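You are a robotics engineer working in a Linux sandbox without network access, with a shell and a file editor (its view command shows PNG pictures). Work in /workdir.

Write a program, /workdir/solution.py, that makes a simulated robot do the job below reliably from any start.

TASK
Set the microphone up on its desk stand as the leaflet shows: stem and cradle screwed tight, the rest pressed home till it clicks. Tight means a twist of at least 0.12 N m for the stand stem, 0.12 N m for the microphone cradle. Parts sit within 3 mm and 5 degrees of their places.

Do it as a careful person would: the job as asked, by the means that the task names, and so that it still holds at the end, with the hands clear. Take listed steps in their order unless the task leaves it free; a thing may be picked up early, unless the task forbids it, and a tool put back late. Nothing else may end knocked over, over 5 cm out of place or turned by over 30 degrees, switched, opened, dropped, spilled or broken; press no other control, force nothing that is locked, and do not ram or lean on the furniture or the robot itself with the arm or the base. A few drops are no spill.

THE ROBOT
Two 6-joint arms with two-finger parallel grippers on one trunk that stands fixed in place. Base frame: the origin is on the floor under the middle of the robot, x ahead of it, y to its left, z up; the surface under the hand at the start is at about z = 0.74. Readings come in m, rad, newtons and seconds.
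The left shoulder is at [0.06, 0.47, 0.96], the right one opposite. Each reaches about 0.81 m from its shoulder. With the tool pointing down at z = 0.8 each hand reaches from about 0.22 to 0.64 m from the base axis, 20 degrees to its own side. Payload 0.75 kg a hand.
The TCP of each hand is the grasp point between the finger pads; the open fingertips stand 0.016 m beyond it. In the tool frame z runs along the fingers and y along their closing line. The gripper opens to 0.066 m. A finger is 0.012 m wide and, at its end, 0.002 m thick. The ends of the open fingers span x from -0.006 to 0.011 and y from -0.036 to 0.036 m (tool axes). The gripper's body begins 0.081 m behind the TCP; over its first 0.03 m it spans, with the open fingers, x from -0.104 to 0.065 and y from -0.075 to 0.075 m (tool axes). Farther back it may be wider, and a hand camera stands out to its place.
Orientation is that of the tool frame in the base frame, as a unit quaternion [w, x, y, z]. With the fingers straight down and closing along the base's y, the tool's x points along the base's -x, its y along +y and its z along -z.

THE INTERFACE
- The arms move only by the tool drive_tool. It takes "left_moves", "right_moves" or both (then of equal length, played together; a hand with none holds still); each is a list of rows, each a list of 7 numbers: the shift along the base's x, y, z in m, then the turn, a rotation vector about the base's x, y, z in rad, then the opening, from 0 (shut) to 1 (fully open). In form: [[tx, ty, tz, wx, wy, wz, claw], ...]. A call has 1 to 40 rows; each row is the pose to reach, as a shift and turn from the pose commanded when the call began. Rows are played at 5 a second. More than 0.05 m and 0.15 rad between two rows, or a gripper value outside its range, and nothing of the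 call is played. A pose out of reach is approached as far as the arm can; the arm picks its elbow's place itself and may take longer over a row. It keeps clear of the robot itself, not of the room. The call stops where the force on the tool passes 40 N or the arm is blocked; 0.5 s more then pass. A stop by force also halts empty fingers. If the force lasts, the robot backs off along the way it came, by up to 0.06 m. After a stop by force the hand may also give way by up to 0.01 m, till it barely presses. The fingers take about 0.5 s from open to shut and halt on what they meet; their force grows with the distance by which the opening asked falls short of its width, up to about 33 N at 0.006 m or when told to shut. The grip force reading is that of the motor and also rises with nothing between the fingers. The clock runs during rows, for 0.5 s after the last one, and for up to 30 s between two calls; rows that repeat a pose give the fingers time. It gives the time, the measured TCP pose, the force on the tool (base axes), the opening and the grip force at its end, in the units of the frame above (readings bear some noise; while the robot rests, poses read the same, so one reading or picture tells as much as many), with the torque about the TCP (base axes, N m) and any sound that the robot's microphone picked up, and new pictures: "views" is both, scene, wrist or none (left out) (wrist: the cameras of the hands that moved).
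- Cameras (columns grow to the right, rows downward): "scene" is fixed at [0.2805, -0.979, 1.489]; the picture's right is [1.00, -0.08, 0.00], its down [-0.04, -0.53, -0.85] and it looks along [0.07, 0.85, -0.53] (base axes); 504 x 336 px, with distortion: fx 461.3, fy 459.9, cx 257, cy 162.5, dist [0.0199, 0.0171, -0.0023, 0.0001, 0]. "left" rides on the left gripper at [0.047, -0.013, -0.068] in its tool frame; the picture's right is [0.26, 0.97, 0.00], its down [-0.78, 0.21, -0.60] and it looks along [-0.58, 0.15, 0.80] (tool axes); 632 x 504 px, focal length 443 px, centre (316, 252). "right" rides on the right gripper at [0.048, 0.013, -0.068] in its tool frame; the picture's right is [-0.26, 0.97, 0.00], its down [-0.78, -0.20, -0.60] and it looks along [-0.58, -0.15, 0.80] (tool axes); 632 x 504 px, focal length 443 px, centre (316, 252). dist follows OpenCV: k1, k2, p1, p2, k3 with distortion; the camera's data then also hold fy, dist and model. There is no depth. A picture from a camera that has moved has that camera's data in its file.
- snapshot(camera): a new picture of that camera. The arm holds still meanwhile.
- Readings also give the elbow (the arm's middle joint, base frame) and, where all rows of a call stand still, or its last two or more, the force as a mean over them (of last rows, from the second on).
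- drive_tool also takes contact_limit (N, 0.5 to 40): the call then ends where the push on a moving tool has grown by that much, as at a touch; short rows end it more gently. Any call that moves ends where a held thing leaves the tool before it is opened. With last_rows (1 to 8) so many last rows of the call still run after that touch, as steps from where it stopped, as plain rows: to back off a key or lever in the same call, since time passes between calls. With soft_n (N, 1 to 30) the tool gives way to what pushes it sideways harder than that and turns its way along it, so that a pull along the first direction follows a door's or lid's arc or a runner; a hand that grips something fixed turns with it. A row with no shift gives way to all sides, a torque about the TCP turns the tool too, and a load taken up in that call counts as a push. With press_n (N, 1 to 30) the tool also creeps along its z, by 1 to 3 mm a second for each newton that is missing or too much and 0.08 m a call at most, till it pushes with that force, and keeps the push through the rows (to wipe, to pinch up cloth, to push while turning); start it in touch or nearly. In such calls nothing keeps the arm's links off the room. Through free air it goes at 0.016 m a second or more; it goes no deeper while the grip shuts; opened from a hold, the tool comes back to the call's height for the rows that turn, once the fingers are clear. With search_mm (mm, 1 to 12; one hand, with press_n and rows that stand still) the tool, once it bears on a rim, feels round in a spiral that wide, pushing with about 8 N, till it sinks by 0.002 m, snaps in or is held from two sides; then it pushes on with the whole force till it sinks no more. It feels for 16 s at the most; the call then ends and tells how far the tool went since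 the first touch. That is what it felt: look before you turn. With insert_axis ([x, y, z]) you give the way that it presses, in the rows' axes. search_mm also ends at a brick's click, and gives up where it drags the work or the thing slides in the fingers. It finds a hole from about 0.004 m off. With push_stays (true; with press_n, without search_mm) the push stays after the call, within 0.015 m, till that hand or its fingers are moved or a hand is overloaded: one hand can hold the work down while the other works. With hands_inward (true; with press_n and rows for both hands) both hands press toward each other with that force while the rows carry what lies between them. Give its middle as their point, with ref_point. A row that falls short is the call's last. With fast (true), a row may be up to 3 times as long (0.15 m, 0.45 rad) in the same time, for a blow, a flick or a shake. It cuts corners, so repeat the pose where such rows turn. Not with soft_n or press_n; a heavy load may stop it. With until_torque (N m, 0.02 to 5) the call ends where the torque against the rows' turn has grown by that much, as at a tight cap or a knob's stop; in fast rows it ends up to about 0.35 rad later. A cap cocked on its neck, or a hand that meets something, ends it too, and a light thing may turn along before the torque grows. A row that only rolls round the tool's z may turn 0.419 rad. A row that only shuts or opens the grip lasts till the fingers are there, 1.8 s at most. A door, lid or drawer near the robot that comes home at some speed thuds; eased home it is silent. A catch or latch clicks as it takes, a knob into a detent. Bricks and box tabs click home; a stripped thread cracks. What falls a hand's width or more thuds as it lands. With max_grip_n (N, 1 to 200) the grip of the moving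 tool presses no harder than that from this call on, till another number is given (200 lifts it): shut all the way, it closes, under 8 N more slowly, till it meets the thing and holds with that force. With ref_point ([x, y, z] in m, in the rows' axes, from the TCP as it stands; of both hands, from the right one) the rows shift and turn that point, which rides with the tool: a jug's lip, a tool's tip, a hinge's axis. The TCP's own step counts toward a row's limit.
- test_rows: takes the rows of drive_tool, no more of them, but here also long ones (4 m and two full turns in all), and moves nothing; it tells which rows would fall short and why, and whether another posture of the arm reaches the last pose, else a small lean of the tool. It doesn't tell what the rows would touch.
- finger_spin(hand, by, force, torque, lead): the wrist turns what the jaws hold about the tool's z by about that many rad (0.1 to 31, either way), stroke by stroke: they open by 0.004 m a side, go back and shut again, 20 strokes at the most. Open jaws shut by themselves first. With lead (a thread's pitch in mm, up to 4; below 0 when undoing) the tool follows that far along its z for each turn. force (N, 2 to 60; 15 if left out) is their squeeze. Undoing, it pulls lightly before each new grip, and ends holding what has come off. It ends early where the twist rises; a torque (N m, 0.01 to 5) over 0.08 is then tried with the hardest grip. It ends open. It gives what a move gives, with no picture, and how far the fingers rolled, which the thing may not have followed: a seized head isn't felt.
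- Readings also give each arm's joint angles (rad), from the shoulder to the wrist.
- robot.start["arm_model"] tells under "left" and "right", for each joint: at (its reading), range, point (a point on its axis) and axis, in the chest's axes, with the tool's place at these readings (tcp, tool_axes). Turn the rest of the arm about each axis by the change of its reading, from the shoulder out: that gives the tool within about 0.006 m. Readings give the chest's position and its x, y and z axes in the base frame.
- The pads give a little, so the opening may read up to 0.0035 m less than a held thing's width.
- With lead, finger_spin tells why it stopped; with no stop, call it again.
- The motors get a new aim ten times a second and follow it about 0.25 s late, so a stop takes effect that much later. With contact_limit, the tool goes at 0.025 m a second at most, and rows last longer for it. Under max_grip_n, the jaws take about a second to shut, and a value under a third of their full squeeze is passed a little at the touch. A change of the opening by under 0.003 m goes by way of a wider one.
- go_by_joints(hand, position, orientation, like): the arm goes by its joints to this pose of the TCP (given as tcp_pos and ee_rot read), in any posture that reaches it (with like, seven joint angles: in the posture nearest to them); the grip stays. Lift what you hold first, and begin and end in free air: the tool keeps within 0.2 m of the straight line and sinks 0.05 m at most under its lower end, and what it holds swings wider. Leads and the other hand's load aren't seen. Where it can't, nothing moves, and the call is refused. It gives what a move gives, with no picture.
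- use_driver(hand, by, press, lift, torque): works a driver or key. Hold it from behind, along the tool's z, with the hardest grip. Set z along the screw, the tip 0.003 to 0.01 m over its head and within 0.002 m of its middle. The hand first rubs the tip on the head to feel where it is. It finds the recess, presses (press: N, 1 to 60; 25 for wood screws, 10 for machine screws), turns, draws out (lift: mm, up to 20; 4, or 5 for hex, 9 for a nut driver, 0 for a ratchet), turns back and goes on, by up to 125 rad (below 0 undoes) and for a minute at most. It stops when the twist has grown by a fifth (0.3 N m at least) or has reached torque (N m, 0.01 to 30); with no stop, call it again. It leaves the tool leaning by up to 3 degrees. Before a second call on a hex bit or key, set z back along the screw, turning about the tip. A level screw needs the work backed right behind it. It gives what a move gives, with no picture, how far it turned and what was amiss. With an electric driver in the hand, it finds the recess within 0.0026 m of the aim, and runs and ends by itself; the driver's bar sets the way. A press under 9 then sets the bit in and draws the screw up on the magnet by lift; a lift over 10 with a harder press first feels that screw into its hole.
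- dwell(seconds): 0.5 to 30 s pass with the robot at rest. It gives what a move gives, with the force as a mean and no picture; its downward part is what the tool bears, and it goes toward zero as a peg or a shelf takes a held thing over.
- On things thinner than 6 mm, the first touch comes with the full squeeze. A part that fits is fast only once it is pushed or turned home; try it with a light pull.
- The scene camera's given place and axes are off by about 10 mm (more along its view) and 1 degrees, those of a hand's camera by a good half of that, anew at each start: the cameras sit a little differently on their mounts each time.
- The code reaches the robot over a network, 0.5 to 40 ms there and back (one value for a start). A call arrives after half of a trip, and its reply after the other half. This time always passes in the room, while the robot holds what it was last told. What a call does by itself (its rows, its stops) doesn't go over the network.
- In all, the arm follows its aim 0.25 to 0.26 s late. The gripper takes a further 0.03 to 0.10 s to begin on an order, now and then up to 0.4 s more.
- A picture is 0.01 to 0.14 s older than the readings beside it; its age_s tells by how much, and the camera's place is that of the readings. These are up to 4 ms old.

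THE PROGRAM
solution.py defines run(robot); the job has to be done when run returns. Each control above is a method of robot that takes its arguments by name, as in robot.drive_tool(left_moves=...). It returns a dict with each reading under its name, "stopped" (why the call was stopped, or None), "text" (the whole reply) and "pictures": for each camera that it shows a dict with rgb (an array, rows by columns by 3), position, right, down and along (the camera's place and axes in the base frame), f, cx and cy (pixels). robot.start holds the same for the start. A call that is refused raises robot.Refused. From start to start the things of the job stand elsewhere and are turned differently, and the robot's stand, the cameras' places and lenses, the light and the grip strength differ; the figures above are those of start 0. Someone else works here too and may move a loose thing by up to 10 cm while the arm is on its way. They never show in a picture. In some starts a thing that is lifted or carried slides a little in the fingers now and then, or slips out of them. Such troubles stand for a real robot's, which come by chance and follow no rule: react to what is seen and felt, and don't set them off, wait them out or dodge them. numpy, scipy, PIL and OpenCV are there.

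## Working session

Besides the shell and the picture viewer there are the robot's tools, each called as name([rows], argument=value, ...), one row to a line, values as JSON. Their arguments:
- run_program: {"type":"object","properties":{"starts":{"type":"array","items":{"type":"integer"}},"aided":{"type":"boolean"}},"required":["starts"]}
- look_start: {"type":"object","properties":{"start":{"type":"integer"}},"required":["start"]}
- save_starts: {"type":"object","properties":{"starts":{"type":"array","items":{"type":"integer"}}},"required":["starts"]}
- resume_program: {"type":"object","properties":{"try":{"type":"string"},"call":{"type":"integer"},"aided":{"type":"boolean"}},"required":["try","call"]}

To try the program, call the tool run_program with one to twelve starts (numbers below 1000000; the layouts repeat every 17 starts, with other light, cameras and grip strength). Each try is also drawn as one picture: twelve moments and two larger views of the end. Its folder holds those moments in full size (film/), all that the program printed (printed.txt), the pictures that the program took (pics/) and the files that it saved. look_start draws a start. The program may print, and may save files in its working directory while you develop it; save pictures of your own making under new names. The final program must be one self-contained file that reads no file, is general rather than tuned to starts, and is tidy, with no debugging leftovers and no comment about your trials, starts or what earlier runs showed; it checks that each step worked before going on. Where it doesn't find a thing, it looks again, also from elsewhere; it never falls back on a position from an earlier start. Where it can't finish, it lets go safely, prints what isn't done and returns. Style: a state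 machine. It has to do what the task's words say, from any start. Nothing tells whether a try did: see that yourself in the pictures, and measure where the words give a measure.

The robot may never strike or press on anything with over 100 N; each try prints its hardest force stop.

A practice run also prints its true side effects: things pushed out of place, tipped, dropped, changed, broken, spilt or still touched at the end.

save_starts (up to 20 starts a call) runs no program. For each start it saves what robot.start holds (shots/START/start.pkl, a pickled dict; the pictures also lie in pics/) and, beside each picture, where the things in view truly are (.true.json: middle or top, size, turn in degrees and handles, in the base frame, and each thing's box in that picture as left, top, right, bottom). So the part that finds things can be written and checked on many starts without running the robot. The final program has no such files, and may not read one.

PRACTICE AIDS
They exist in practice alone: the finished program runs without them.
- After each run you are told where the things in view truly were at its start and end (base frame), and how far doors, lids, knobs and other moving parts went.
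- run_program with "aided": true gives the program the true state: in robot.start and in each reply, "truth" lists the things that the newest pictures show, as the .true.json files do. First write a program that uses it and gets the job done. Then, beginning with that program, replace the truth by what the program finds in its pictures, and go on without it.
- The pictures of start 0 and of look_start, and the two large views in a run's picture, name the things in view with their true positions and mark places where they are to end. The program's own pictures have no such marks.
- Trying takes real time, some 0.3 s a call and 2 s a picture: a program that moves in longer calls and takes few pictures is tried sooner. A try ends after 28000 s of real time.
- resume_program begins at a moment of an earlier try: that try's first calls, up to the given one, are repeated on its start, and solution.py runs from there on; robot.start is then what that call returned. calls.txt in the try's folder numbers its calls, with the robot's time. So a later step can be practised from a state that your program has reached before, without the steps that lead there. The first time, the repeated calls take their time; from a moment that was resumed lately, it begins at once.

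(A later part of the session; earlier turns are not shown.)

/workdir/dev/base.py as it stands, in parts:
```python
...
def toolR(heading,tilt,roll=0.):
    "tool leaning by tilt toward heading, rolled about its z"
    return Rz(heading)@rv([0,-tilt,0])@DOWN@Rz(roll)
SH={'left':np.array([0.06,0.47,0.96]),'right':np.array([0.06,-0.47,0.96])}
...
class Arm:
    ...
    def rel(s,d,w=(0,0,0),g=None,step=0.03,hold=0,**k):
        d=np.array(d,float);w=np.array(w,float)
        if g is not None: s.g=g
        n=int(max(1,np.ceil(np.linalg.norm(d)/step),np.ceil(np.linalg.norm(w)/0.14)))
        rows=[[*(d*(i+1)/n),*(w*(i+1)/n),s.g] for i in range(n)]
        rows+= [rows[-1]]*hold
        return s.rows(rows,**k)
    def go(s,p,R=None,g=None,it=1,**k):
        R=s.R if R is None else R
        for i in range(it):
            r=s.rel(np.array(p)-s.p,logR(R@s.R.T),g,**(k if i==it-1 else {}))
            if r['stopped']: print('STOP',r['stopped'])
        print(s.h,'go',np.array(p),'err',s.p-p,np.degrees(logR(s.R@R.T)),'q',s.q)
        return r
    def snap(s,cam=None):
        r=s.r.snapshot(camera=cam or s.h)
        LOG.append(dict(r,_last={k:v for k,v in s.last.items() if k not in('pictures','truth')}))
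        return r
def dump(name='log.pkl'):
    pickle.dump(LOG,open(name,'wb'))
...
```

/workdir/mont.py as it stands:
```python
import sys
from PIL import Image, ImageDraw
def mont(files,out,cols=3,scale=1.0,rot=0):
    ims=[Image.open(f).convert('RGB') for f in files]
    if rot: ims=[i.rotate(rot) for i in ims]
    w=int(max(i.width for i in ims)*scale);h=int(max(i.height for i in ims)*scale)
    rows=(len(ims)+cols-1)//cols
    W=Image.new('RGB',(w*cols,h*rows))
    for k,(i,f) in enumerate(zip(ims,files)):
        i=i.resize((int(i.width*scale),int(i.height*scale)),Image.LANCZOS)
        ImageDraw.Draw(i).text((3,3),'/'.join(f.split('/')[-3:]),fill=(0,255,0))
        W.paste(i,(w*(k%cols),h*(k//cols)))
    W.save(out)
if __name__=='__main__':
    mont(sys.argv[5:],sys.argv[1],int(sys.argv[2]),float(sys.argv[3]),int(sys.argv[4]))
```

View /workdir/m1.png

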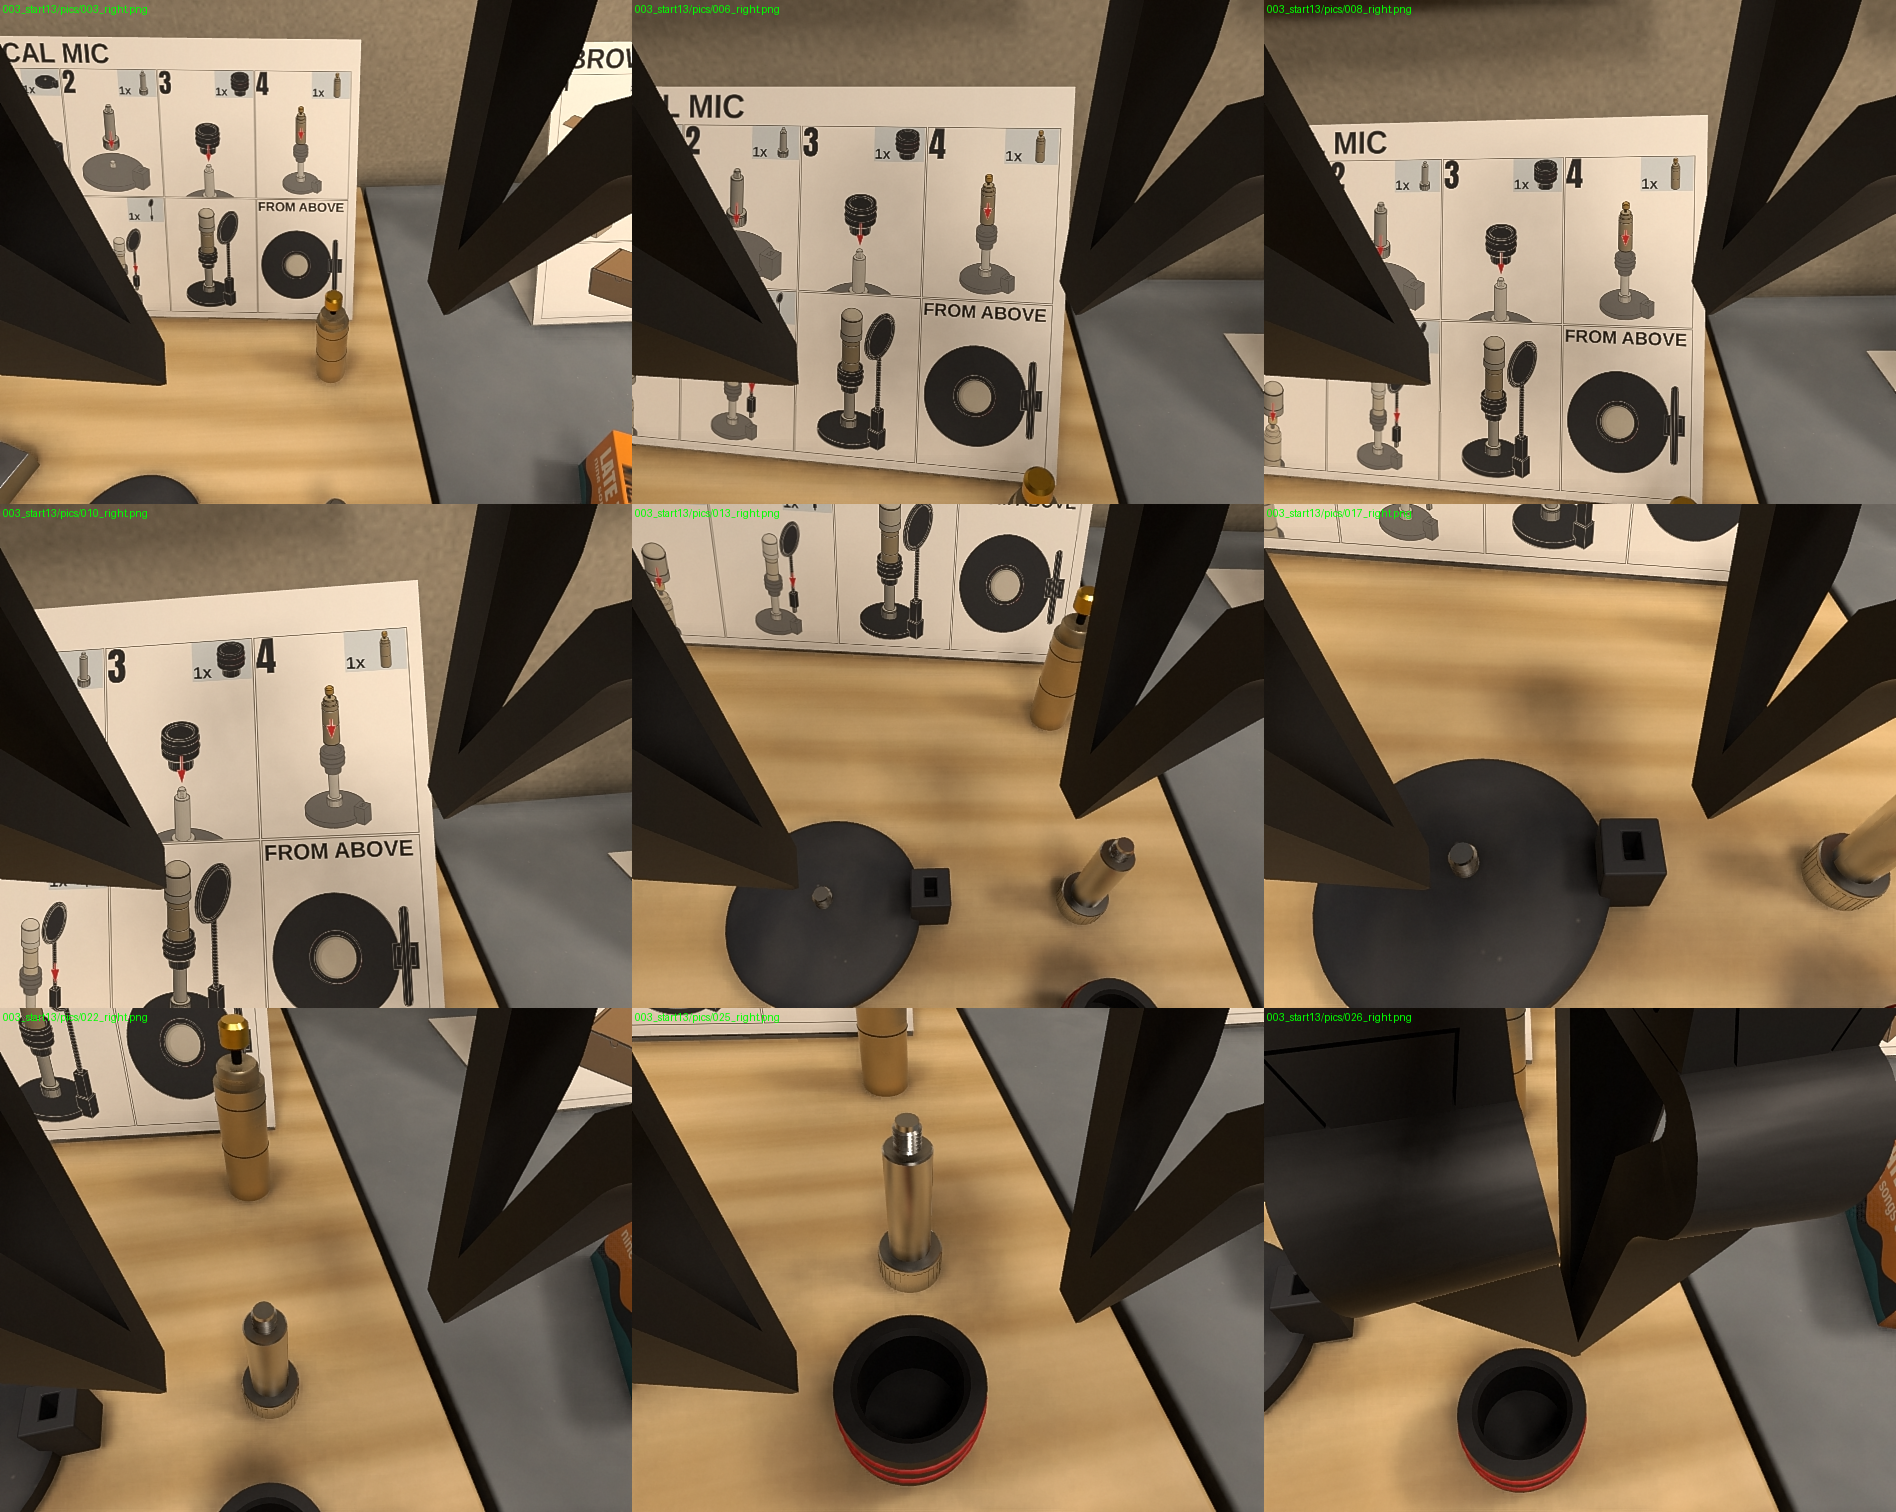

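View /workdir/runs/003_start13/film.png

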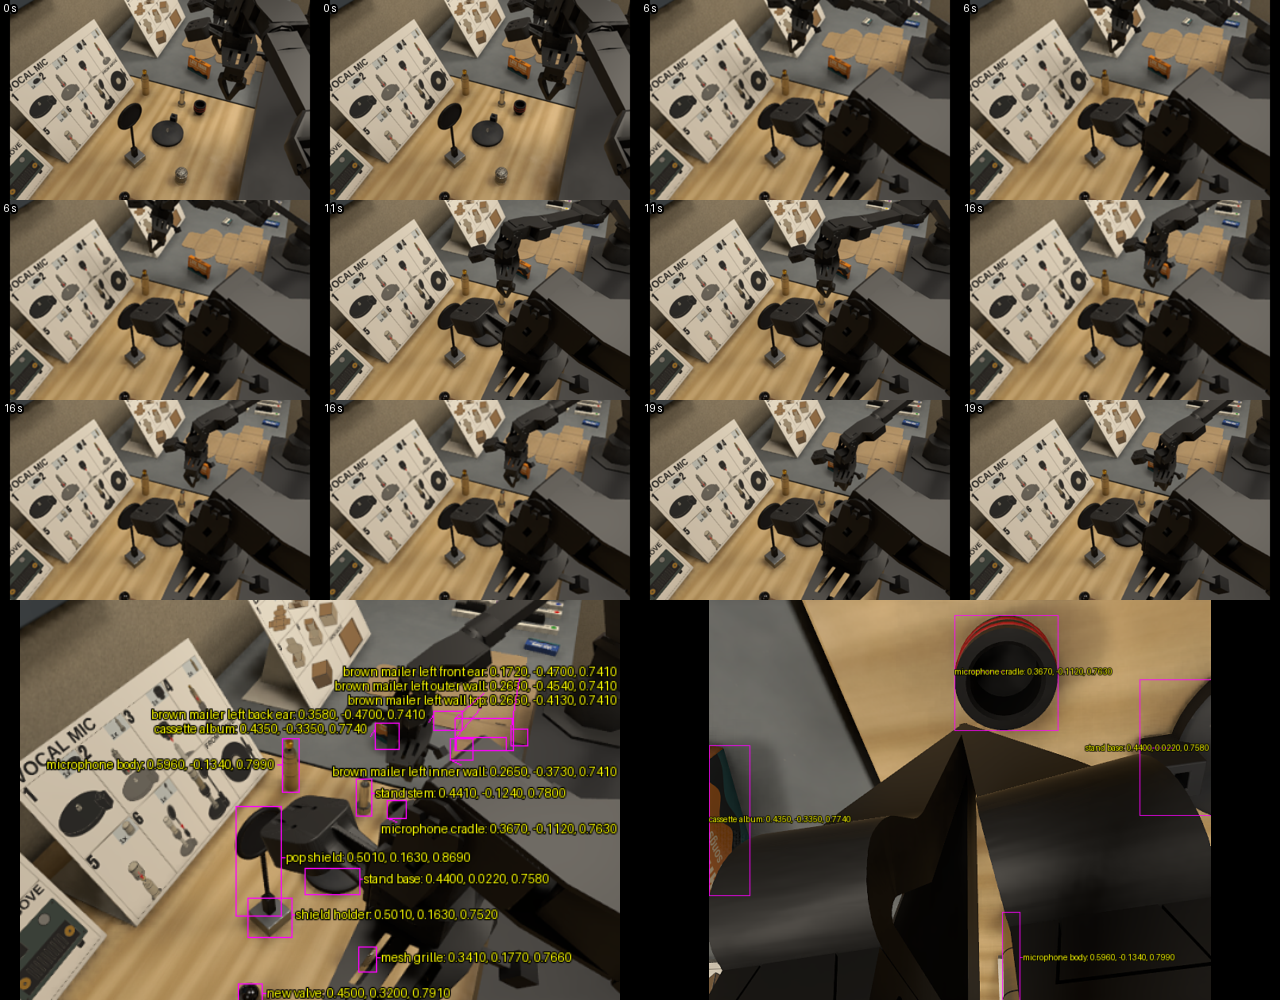

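```bash
cd /workdir; cat > dev/e2.py <<'E'
def run(robot):
    A=Arm(robot,'right');B=Arm(robot,'left')
    B.go([0.25,0.45,1.12],toolR(0,0))
    def look(pt,heading,tilt,dist,roll=0):
        R=toolR(heading,tilt,roll)
        al=R@np.array([-0.576,-0.153,0.803]); c=np.array(pt)-dist*al
        p=c-R@np.array([0.0475,0.0127,-0.0685])
        A.go(p,R,it=2); A.snap()
    # start 4: stem .406,-.258  cradle .308,-.127 body .538,-.263 grille .396,-.02 base .44,-.12  shield .504,.045
    A.go([0.3,-0.35,1.0],toolR(0.5,0.5))
    look([0.406,-0.258,0.785],0.7,0.6,0.15)
    look([0.406,-0.258,0.785],0.7,0.8,0.15)
    A.rel([0,0,0.15])
    A.go([0.47,-0.36,0.98],toolR(0.6,0.8))
    look([0.538,-0.263,0.80],0.7,0.8,0.17)
    look([0.538,-0.263,0.84],0.7,0.8,0.13)
    look([0.538,-0.263,0.84],0.7,0.3,0.14)
    A.rel([0,0,0.12])
    A.go([0.26,-0.2,0.95],toolR(0.9,0.6))
    look([0.308,-0.127,0.765],1.1,0.65,0.14)
    look([0.308,-0.127,0.765],1.1,0.2,0.14)
    A.rel([0,0,0.12])
    look([0.44,-0.13,0.765],0.8,0.3,0.25)
    look([0.44,-0.16,0.765],0.8,-0.2,0.18)
    look([0.396,-0.02,0.765],1.1,0.4,0.17)
    look([0.396,-0.02,0.765],1.1,0.6,0.15)
    A.rel([0,0,0.1])
    look([0.504,0.045,0.80],1.0,0.6,0.2)
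    look([0.504,0.045,0.90],1.0,0.8,0.26)
    A.rel([-0.05,-0.15,0.1])
    A.go([0.25,-0.35,1.1],toolR(0.5,0))
    A=B
    global SH
    def look(pt,heading,tilt,dist,roll=0):
        R=toolR(heading,tilt,roll)
        al=R@np.array([-0.576,0.153,0.803]); c=np.array(pt)-dist*al
        p=c-R@np.array([0.0475,-0.0127,-0.0685])
        A.go(p,R,it=2); A.snap()
    A.go([0.3,0.15,1.05],toolR(-0.5,0.5))
    look([0.504,0.045,0.87],-0.55,0.8,0.28)
    look([0.504,0.045,0.79],-0.55,0.6,0.16)
    look([0.504,0.045,0.94],-0.55,0.8,0.17)
    dump()
E
cat dev/base.py dev/e2.py > solution.py
```

```text
(no output)
```

run_program(starts=[4], aided=true)

```text
start 4: the program ran to its end; ended at 60 s after 59 calls; force stops 0; side effects: none; picture: runs/004_start4/film.png
truly, at the start (base frame, m): stand stem middle [0.406, -0.258, 0.78], turned -138.0 degrees; microphone cradle middle [0.308, -0.127, 0.763], turned 148.0 degrees; microphone body middle [0.538, -0.263, 0.799], turned -134.0 degrees; mesh grille middle [0.396, -0.02, 0.766], turned 164.0 degrees; pop shield middle [0.504, 0.045, 0.869], turned -33.0 degrees; new valve middle [0.45, 0.17, 0.791], turned -90.0 degrees; thumb nut middle [0.456, 0.277, 0.892], turned -90.0 degrees; stand base middle [0.44, -0.128, 0.758], turned -90.0 degrees; shield holder middle [0.504, 0.045, 0.752], turned -33.0 degrees; valve holder middle [0.45, 0.17, 0.751], turned -90.0 degrees; preamp gain knob middle [0.413, 0.281, 0.764], turned to -140.0 degrees (shut -140.0, open 140.0); milky valve middle [0.456, 0.319, 0.828], turned -90.0 degrees; valve guard middle [0.456, 0.345, 0.859], turned -90.0 degrees
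truly, at the end (base frame, m): stand stem middle [0.406, -0.258, 0.78], turned -138.0 degrees; microphone cradle middle [0.308, -0.127, 0.763], turned 148.0 degrees; microphone body middle [0.538, -0.263, 0.799], turned -134.0 degrees; mesh grille middle [0.396, -0.02, 0.766], turned 164.0 degrees; pop shield middle [0.504, 0.045, 0.869], turned -33.0 degrees; new valve middle [0.45, 0.17, 0.791], turned -90.0 degrees; shield holder middle [0.504, 0.045, 0.752], turned -33.0 degrees; valve holder middle [0.45, 0.17, 0.751], turned -90.0 degrees; stand base middle [0.44, -0.128, 0.758], turned -90.0 degrees; valve guard middle [0.456, 0.345, 0.859], turned -90.0 degrees; valve preamp middle [0.48, 0.345, 0.817], turned -90.0 degrees; leaflet middle [0.73, -0.116, 0.873], turned -94.0 degrees; brown mailer left inner wall middle [0.265, -0.523, 0.741], turned to 0.0 degrees (shut 90.0, open 0.0); cassette album middle [0.435, -0.485, 0.774], turned -22.0 degrees; brown mailer left wall top middle [0.265, -0.563, 0.741], turned to 0.0 degrees (shut 90.0, open 0.0); brown mailer left outer wall middle [0.265, -0.604, 0.741], turned to -0.0 degrees (shut 90.0, open 0.0)
truly, parts that move: preamp gain knob turns from -140 (shut) to 140 (open) degrees: -140 at the start, -140 to -140 on the way, -140 at the end; brown mailer left inner wall turns from 90 (shut) to 0 (open) degrees: 0 at the start, 0 to 0 on the way, 0 at the end; brown mailer left lid wing turns from 90 (shut) to 0 (open) degrees: 0 at the start, 0 to 0 on the way, 0 at the end; brown mailer left wall top turns from 90 (shut) to 0 (open) degrees: 0 at the start, 0 to 0 on the way, 0 at the end; brown mailer left outer wall turns from 90 (shut) to 0 (open) degrees: -0 at the start, -0 to -0 on the way,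 -0 at the end
98] err [-0.002   0.0019  0.0018] [-0.035  -0.697   0.2626] q [ 0.106 -0.106  0.     2.182  0.857  0.469 -1.166]
right go [ 0.4652 -0.3069  0.8112] err [0.0033 0.0005 0.0021] [-0.0247 -0.4255 -0.052 ] q [ 0.237  0.377  0.     2.278  2.232  0.414 -2.611]
right go [ 0.4991 -0.2864  0.8454] err [0.0007 0.0005 0.0002] [-0.179   0.1749  0.0932] q [ 0.271  0.349  0.     2.129  1.829  0.314 -2.154]
right go [ 0.4982 -0.2851  0.8722] err [0.0014 0.0002 0.0022] [-0.3991 -0.3564  0.0557] q [ 0.36   0.367  0.     1.742  0.134  0.752 -0.428]
right go [ 0.26 -0.2   0.95] err [0.0035 0.0006 0.0114] [ 0.7207 -1.0232 -0.5353] q [ 0.949 -0.339  0.     2.391 -0.086  0.471  0.119]
right go [ 0.2762 -0.1702  0.7799] err [-0.0093 -0.0107  0.087 ] [-0.5037 -0.5645 -4.9537] q [ 0.925 -0.033  0.     2.506  1.103  0.049 -1.182]
right go [ 0.2815 -0.1598  0.8015] err [-0.     -0.0027 -0.001 ] [-0.6337  0.211  -0.6347] q [ 0.932  0.314  0.     2.131  0.058  0.511 -0.206]
right go [ 0.3302 -0.2064  0.8628] err [0.001  0.0007 0.0012] [-0.0942 -0.0787 -0.1428] q [ 0.768  0.113  0.     2.171  0.016  0.557 -0.044]
right go [ 0.4015 -0.1783  0.8507] err [ 0.0003 -0.001  -0.001 ] [-0.4205  0.3292 -0.13  ] q [ 0.712  0.602  0.     1.41  -0.019  1.339 -0.079]
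right go [ 0.3511 -0.079   0.808 ] err [ 0.0009 -0.0001 -0.002 ] [0.0812 0.0844 0.1281] q [ 0.897  0.49   0.     1.84   0.195  0.426 -0.368]
right go [ 0.359  -0.0701  0.7859] err [-0.0003 -0.0017 -0.0014] [ 0.2972  0.6517 -1.0823] q [ 0.878  0.536  0.     1.951  1.087  0.141 -1.246]
right go [ 0.4307 -0.0361  0.8378] err [0.0004 0.0011 0.002 ] [ 0.0807 -0.3021 -0.0443] q [ 0.833  0.583  0.     1.604  0.258  0.368 -0.382]
right go [ 0.3883 -0.085   0.9244] err [-0.0001 -0.     -0.0003] [ 0.1897  0.3998 -0.1971] q [ 0.812  0.216  0.     1.986  0.744  0.202 -0.859]
right go [ 0.25 -0.35  1.1 ] err [-0.0031 -0.0009  0.0013] [ 0.0284 -0.111   0.4251] q [ 0.567 -0.445  0.     1.866 -0.002  1.719  0.059]
left go [0.3  0.15 1.05] err [-0.003   0.0063 -0.0044] [0.2483 0.3973 0.0095] q [ 1.049 -0.155  0.     1.873 -0.293  1.014  0.651]
left go [0.3251 0.1194 0.8973] err [-0.002  -0.0013 -0.0012] [ 0.2934 -0.4855 -1.0872] q [ 1.096  0.136  0.     2.231 -1.452  0.38   1.82 ]
left go [0.4375 0.0719 0.8143] err [ 0.0017  0.0002 -0.0009] [0.0765 0.1944 0.4342] q [ 0.876  0.59   0.     1.698 -0.593  0.337  0.846]
left go [0.4255 0.0775 0.9512] err [-0.0001 -0.0003  0.0006] [ 0.1452 -0.0854 -0.1702] q [ 0.918  0.267  0.     1.799 -0.719  0.405  0.934]
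```

```bash
cd /workdir; ls runs/004_start4/pics/*.png; python3 mont.py m1.png 3 1 180 $(ls runs/004_start4/pics/*right.png | tail -n +2 | head -9); python3 mont.py m2.png 3 1 180 $(ls runs/004_start4/pics/*right.png | tail -n +11) $(ls runs/004_start4/pics/*left.png | tail -n +2)
```

```text
runs/004_start4/pics/000_left.png
runs/004_start4/pics/000_right.png
runs/004_start4/pics/000_scene.png
runs/004_start4/pics/006_right.png
runs/004_start4/pics/010_right.png
runs/004_start4/pics/016_right.png
runs/004_start4/pics/019_right.png
runs/004_start4/pics/022_right.png
runs/004_start4/pics/029_right.png
runs/004_start4/pics/032_right.png
runs/004_start4/pics/037_right.png
runs/004_start4/pics/040_right.png
runs/004_start4/pics/044_right.png
runs/004_start4/pics/047_right.png
runs/004_start4/pics/052_right.png
runs/004_start4/pics/055_right.png
runs/004_start4/pics/063_left.png
runs/004_start4/pics/066_left.png
runs/004_start4/pics/069_left.png
```

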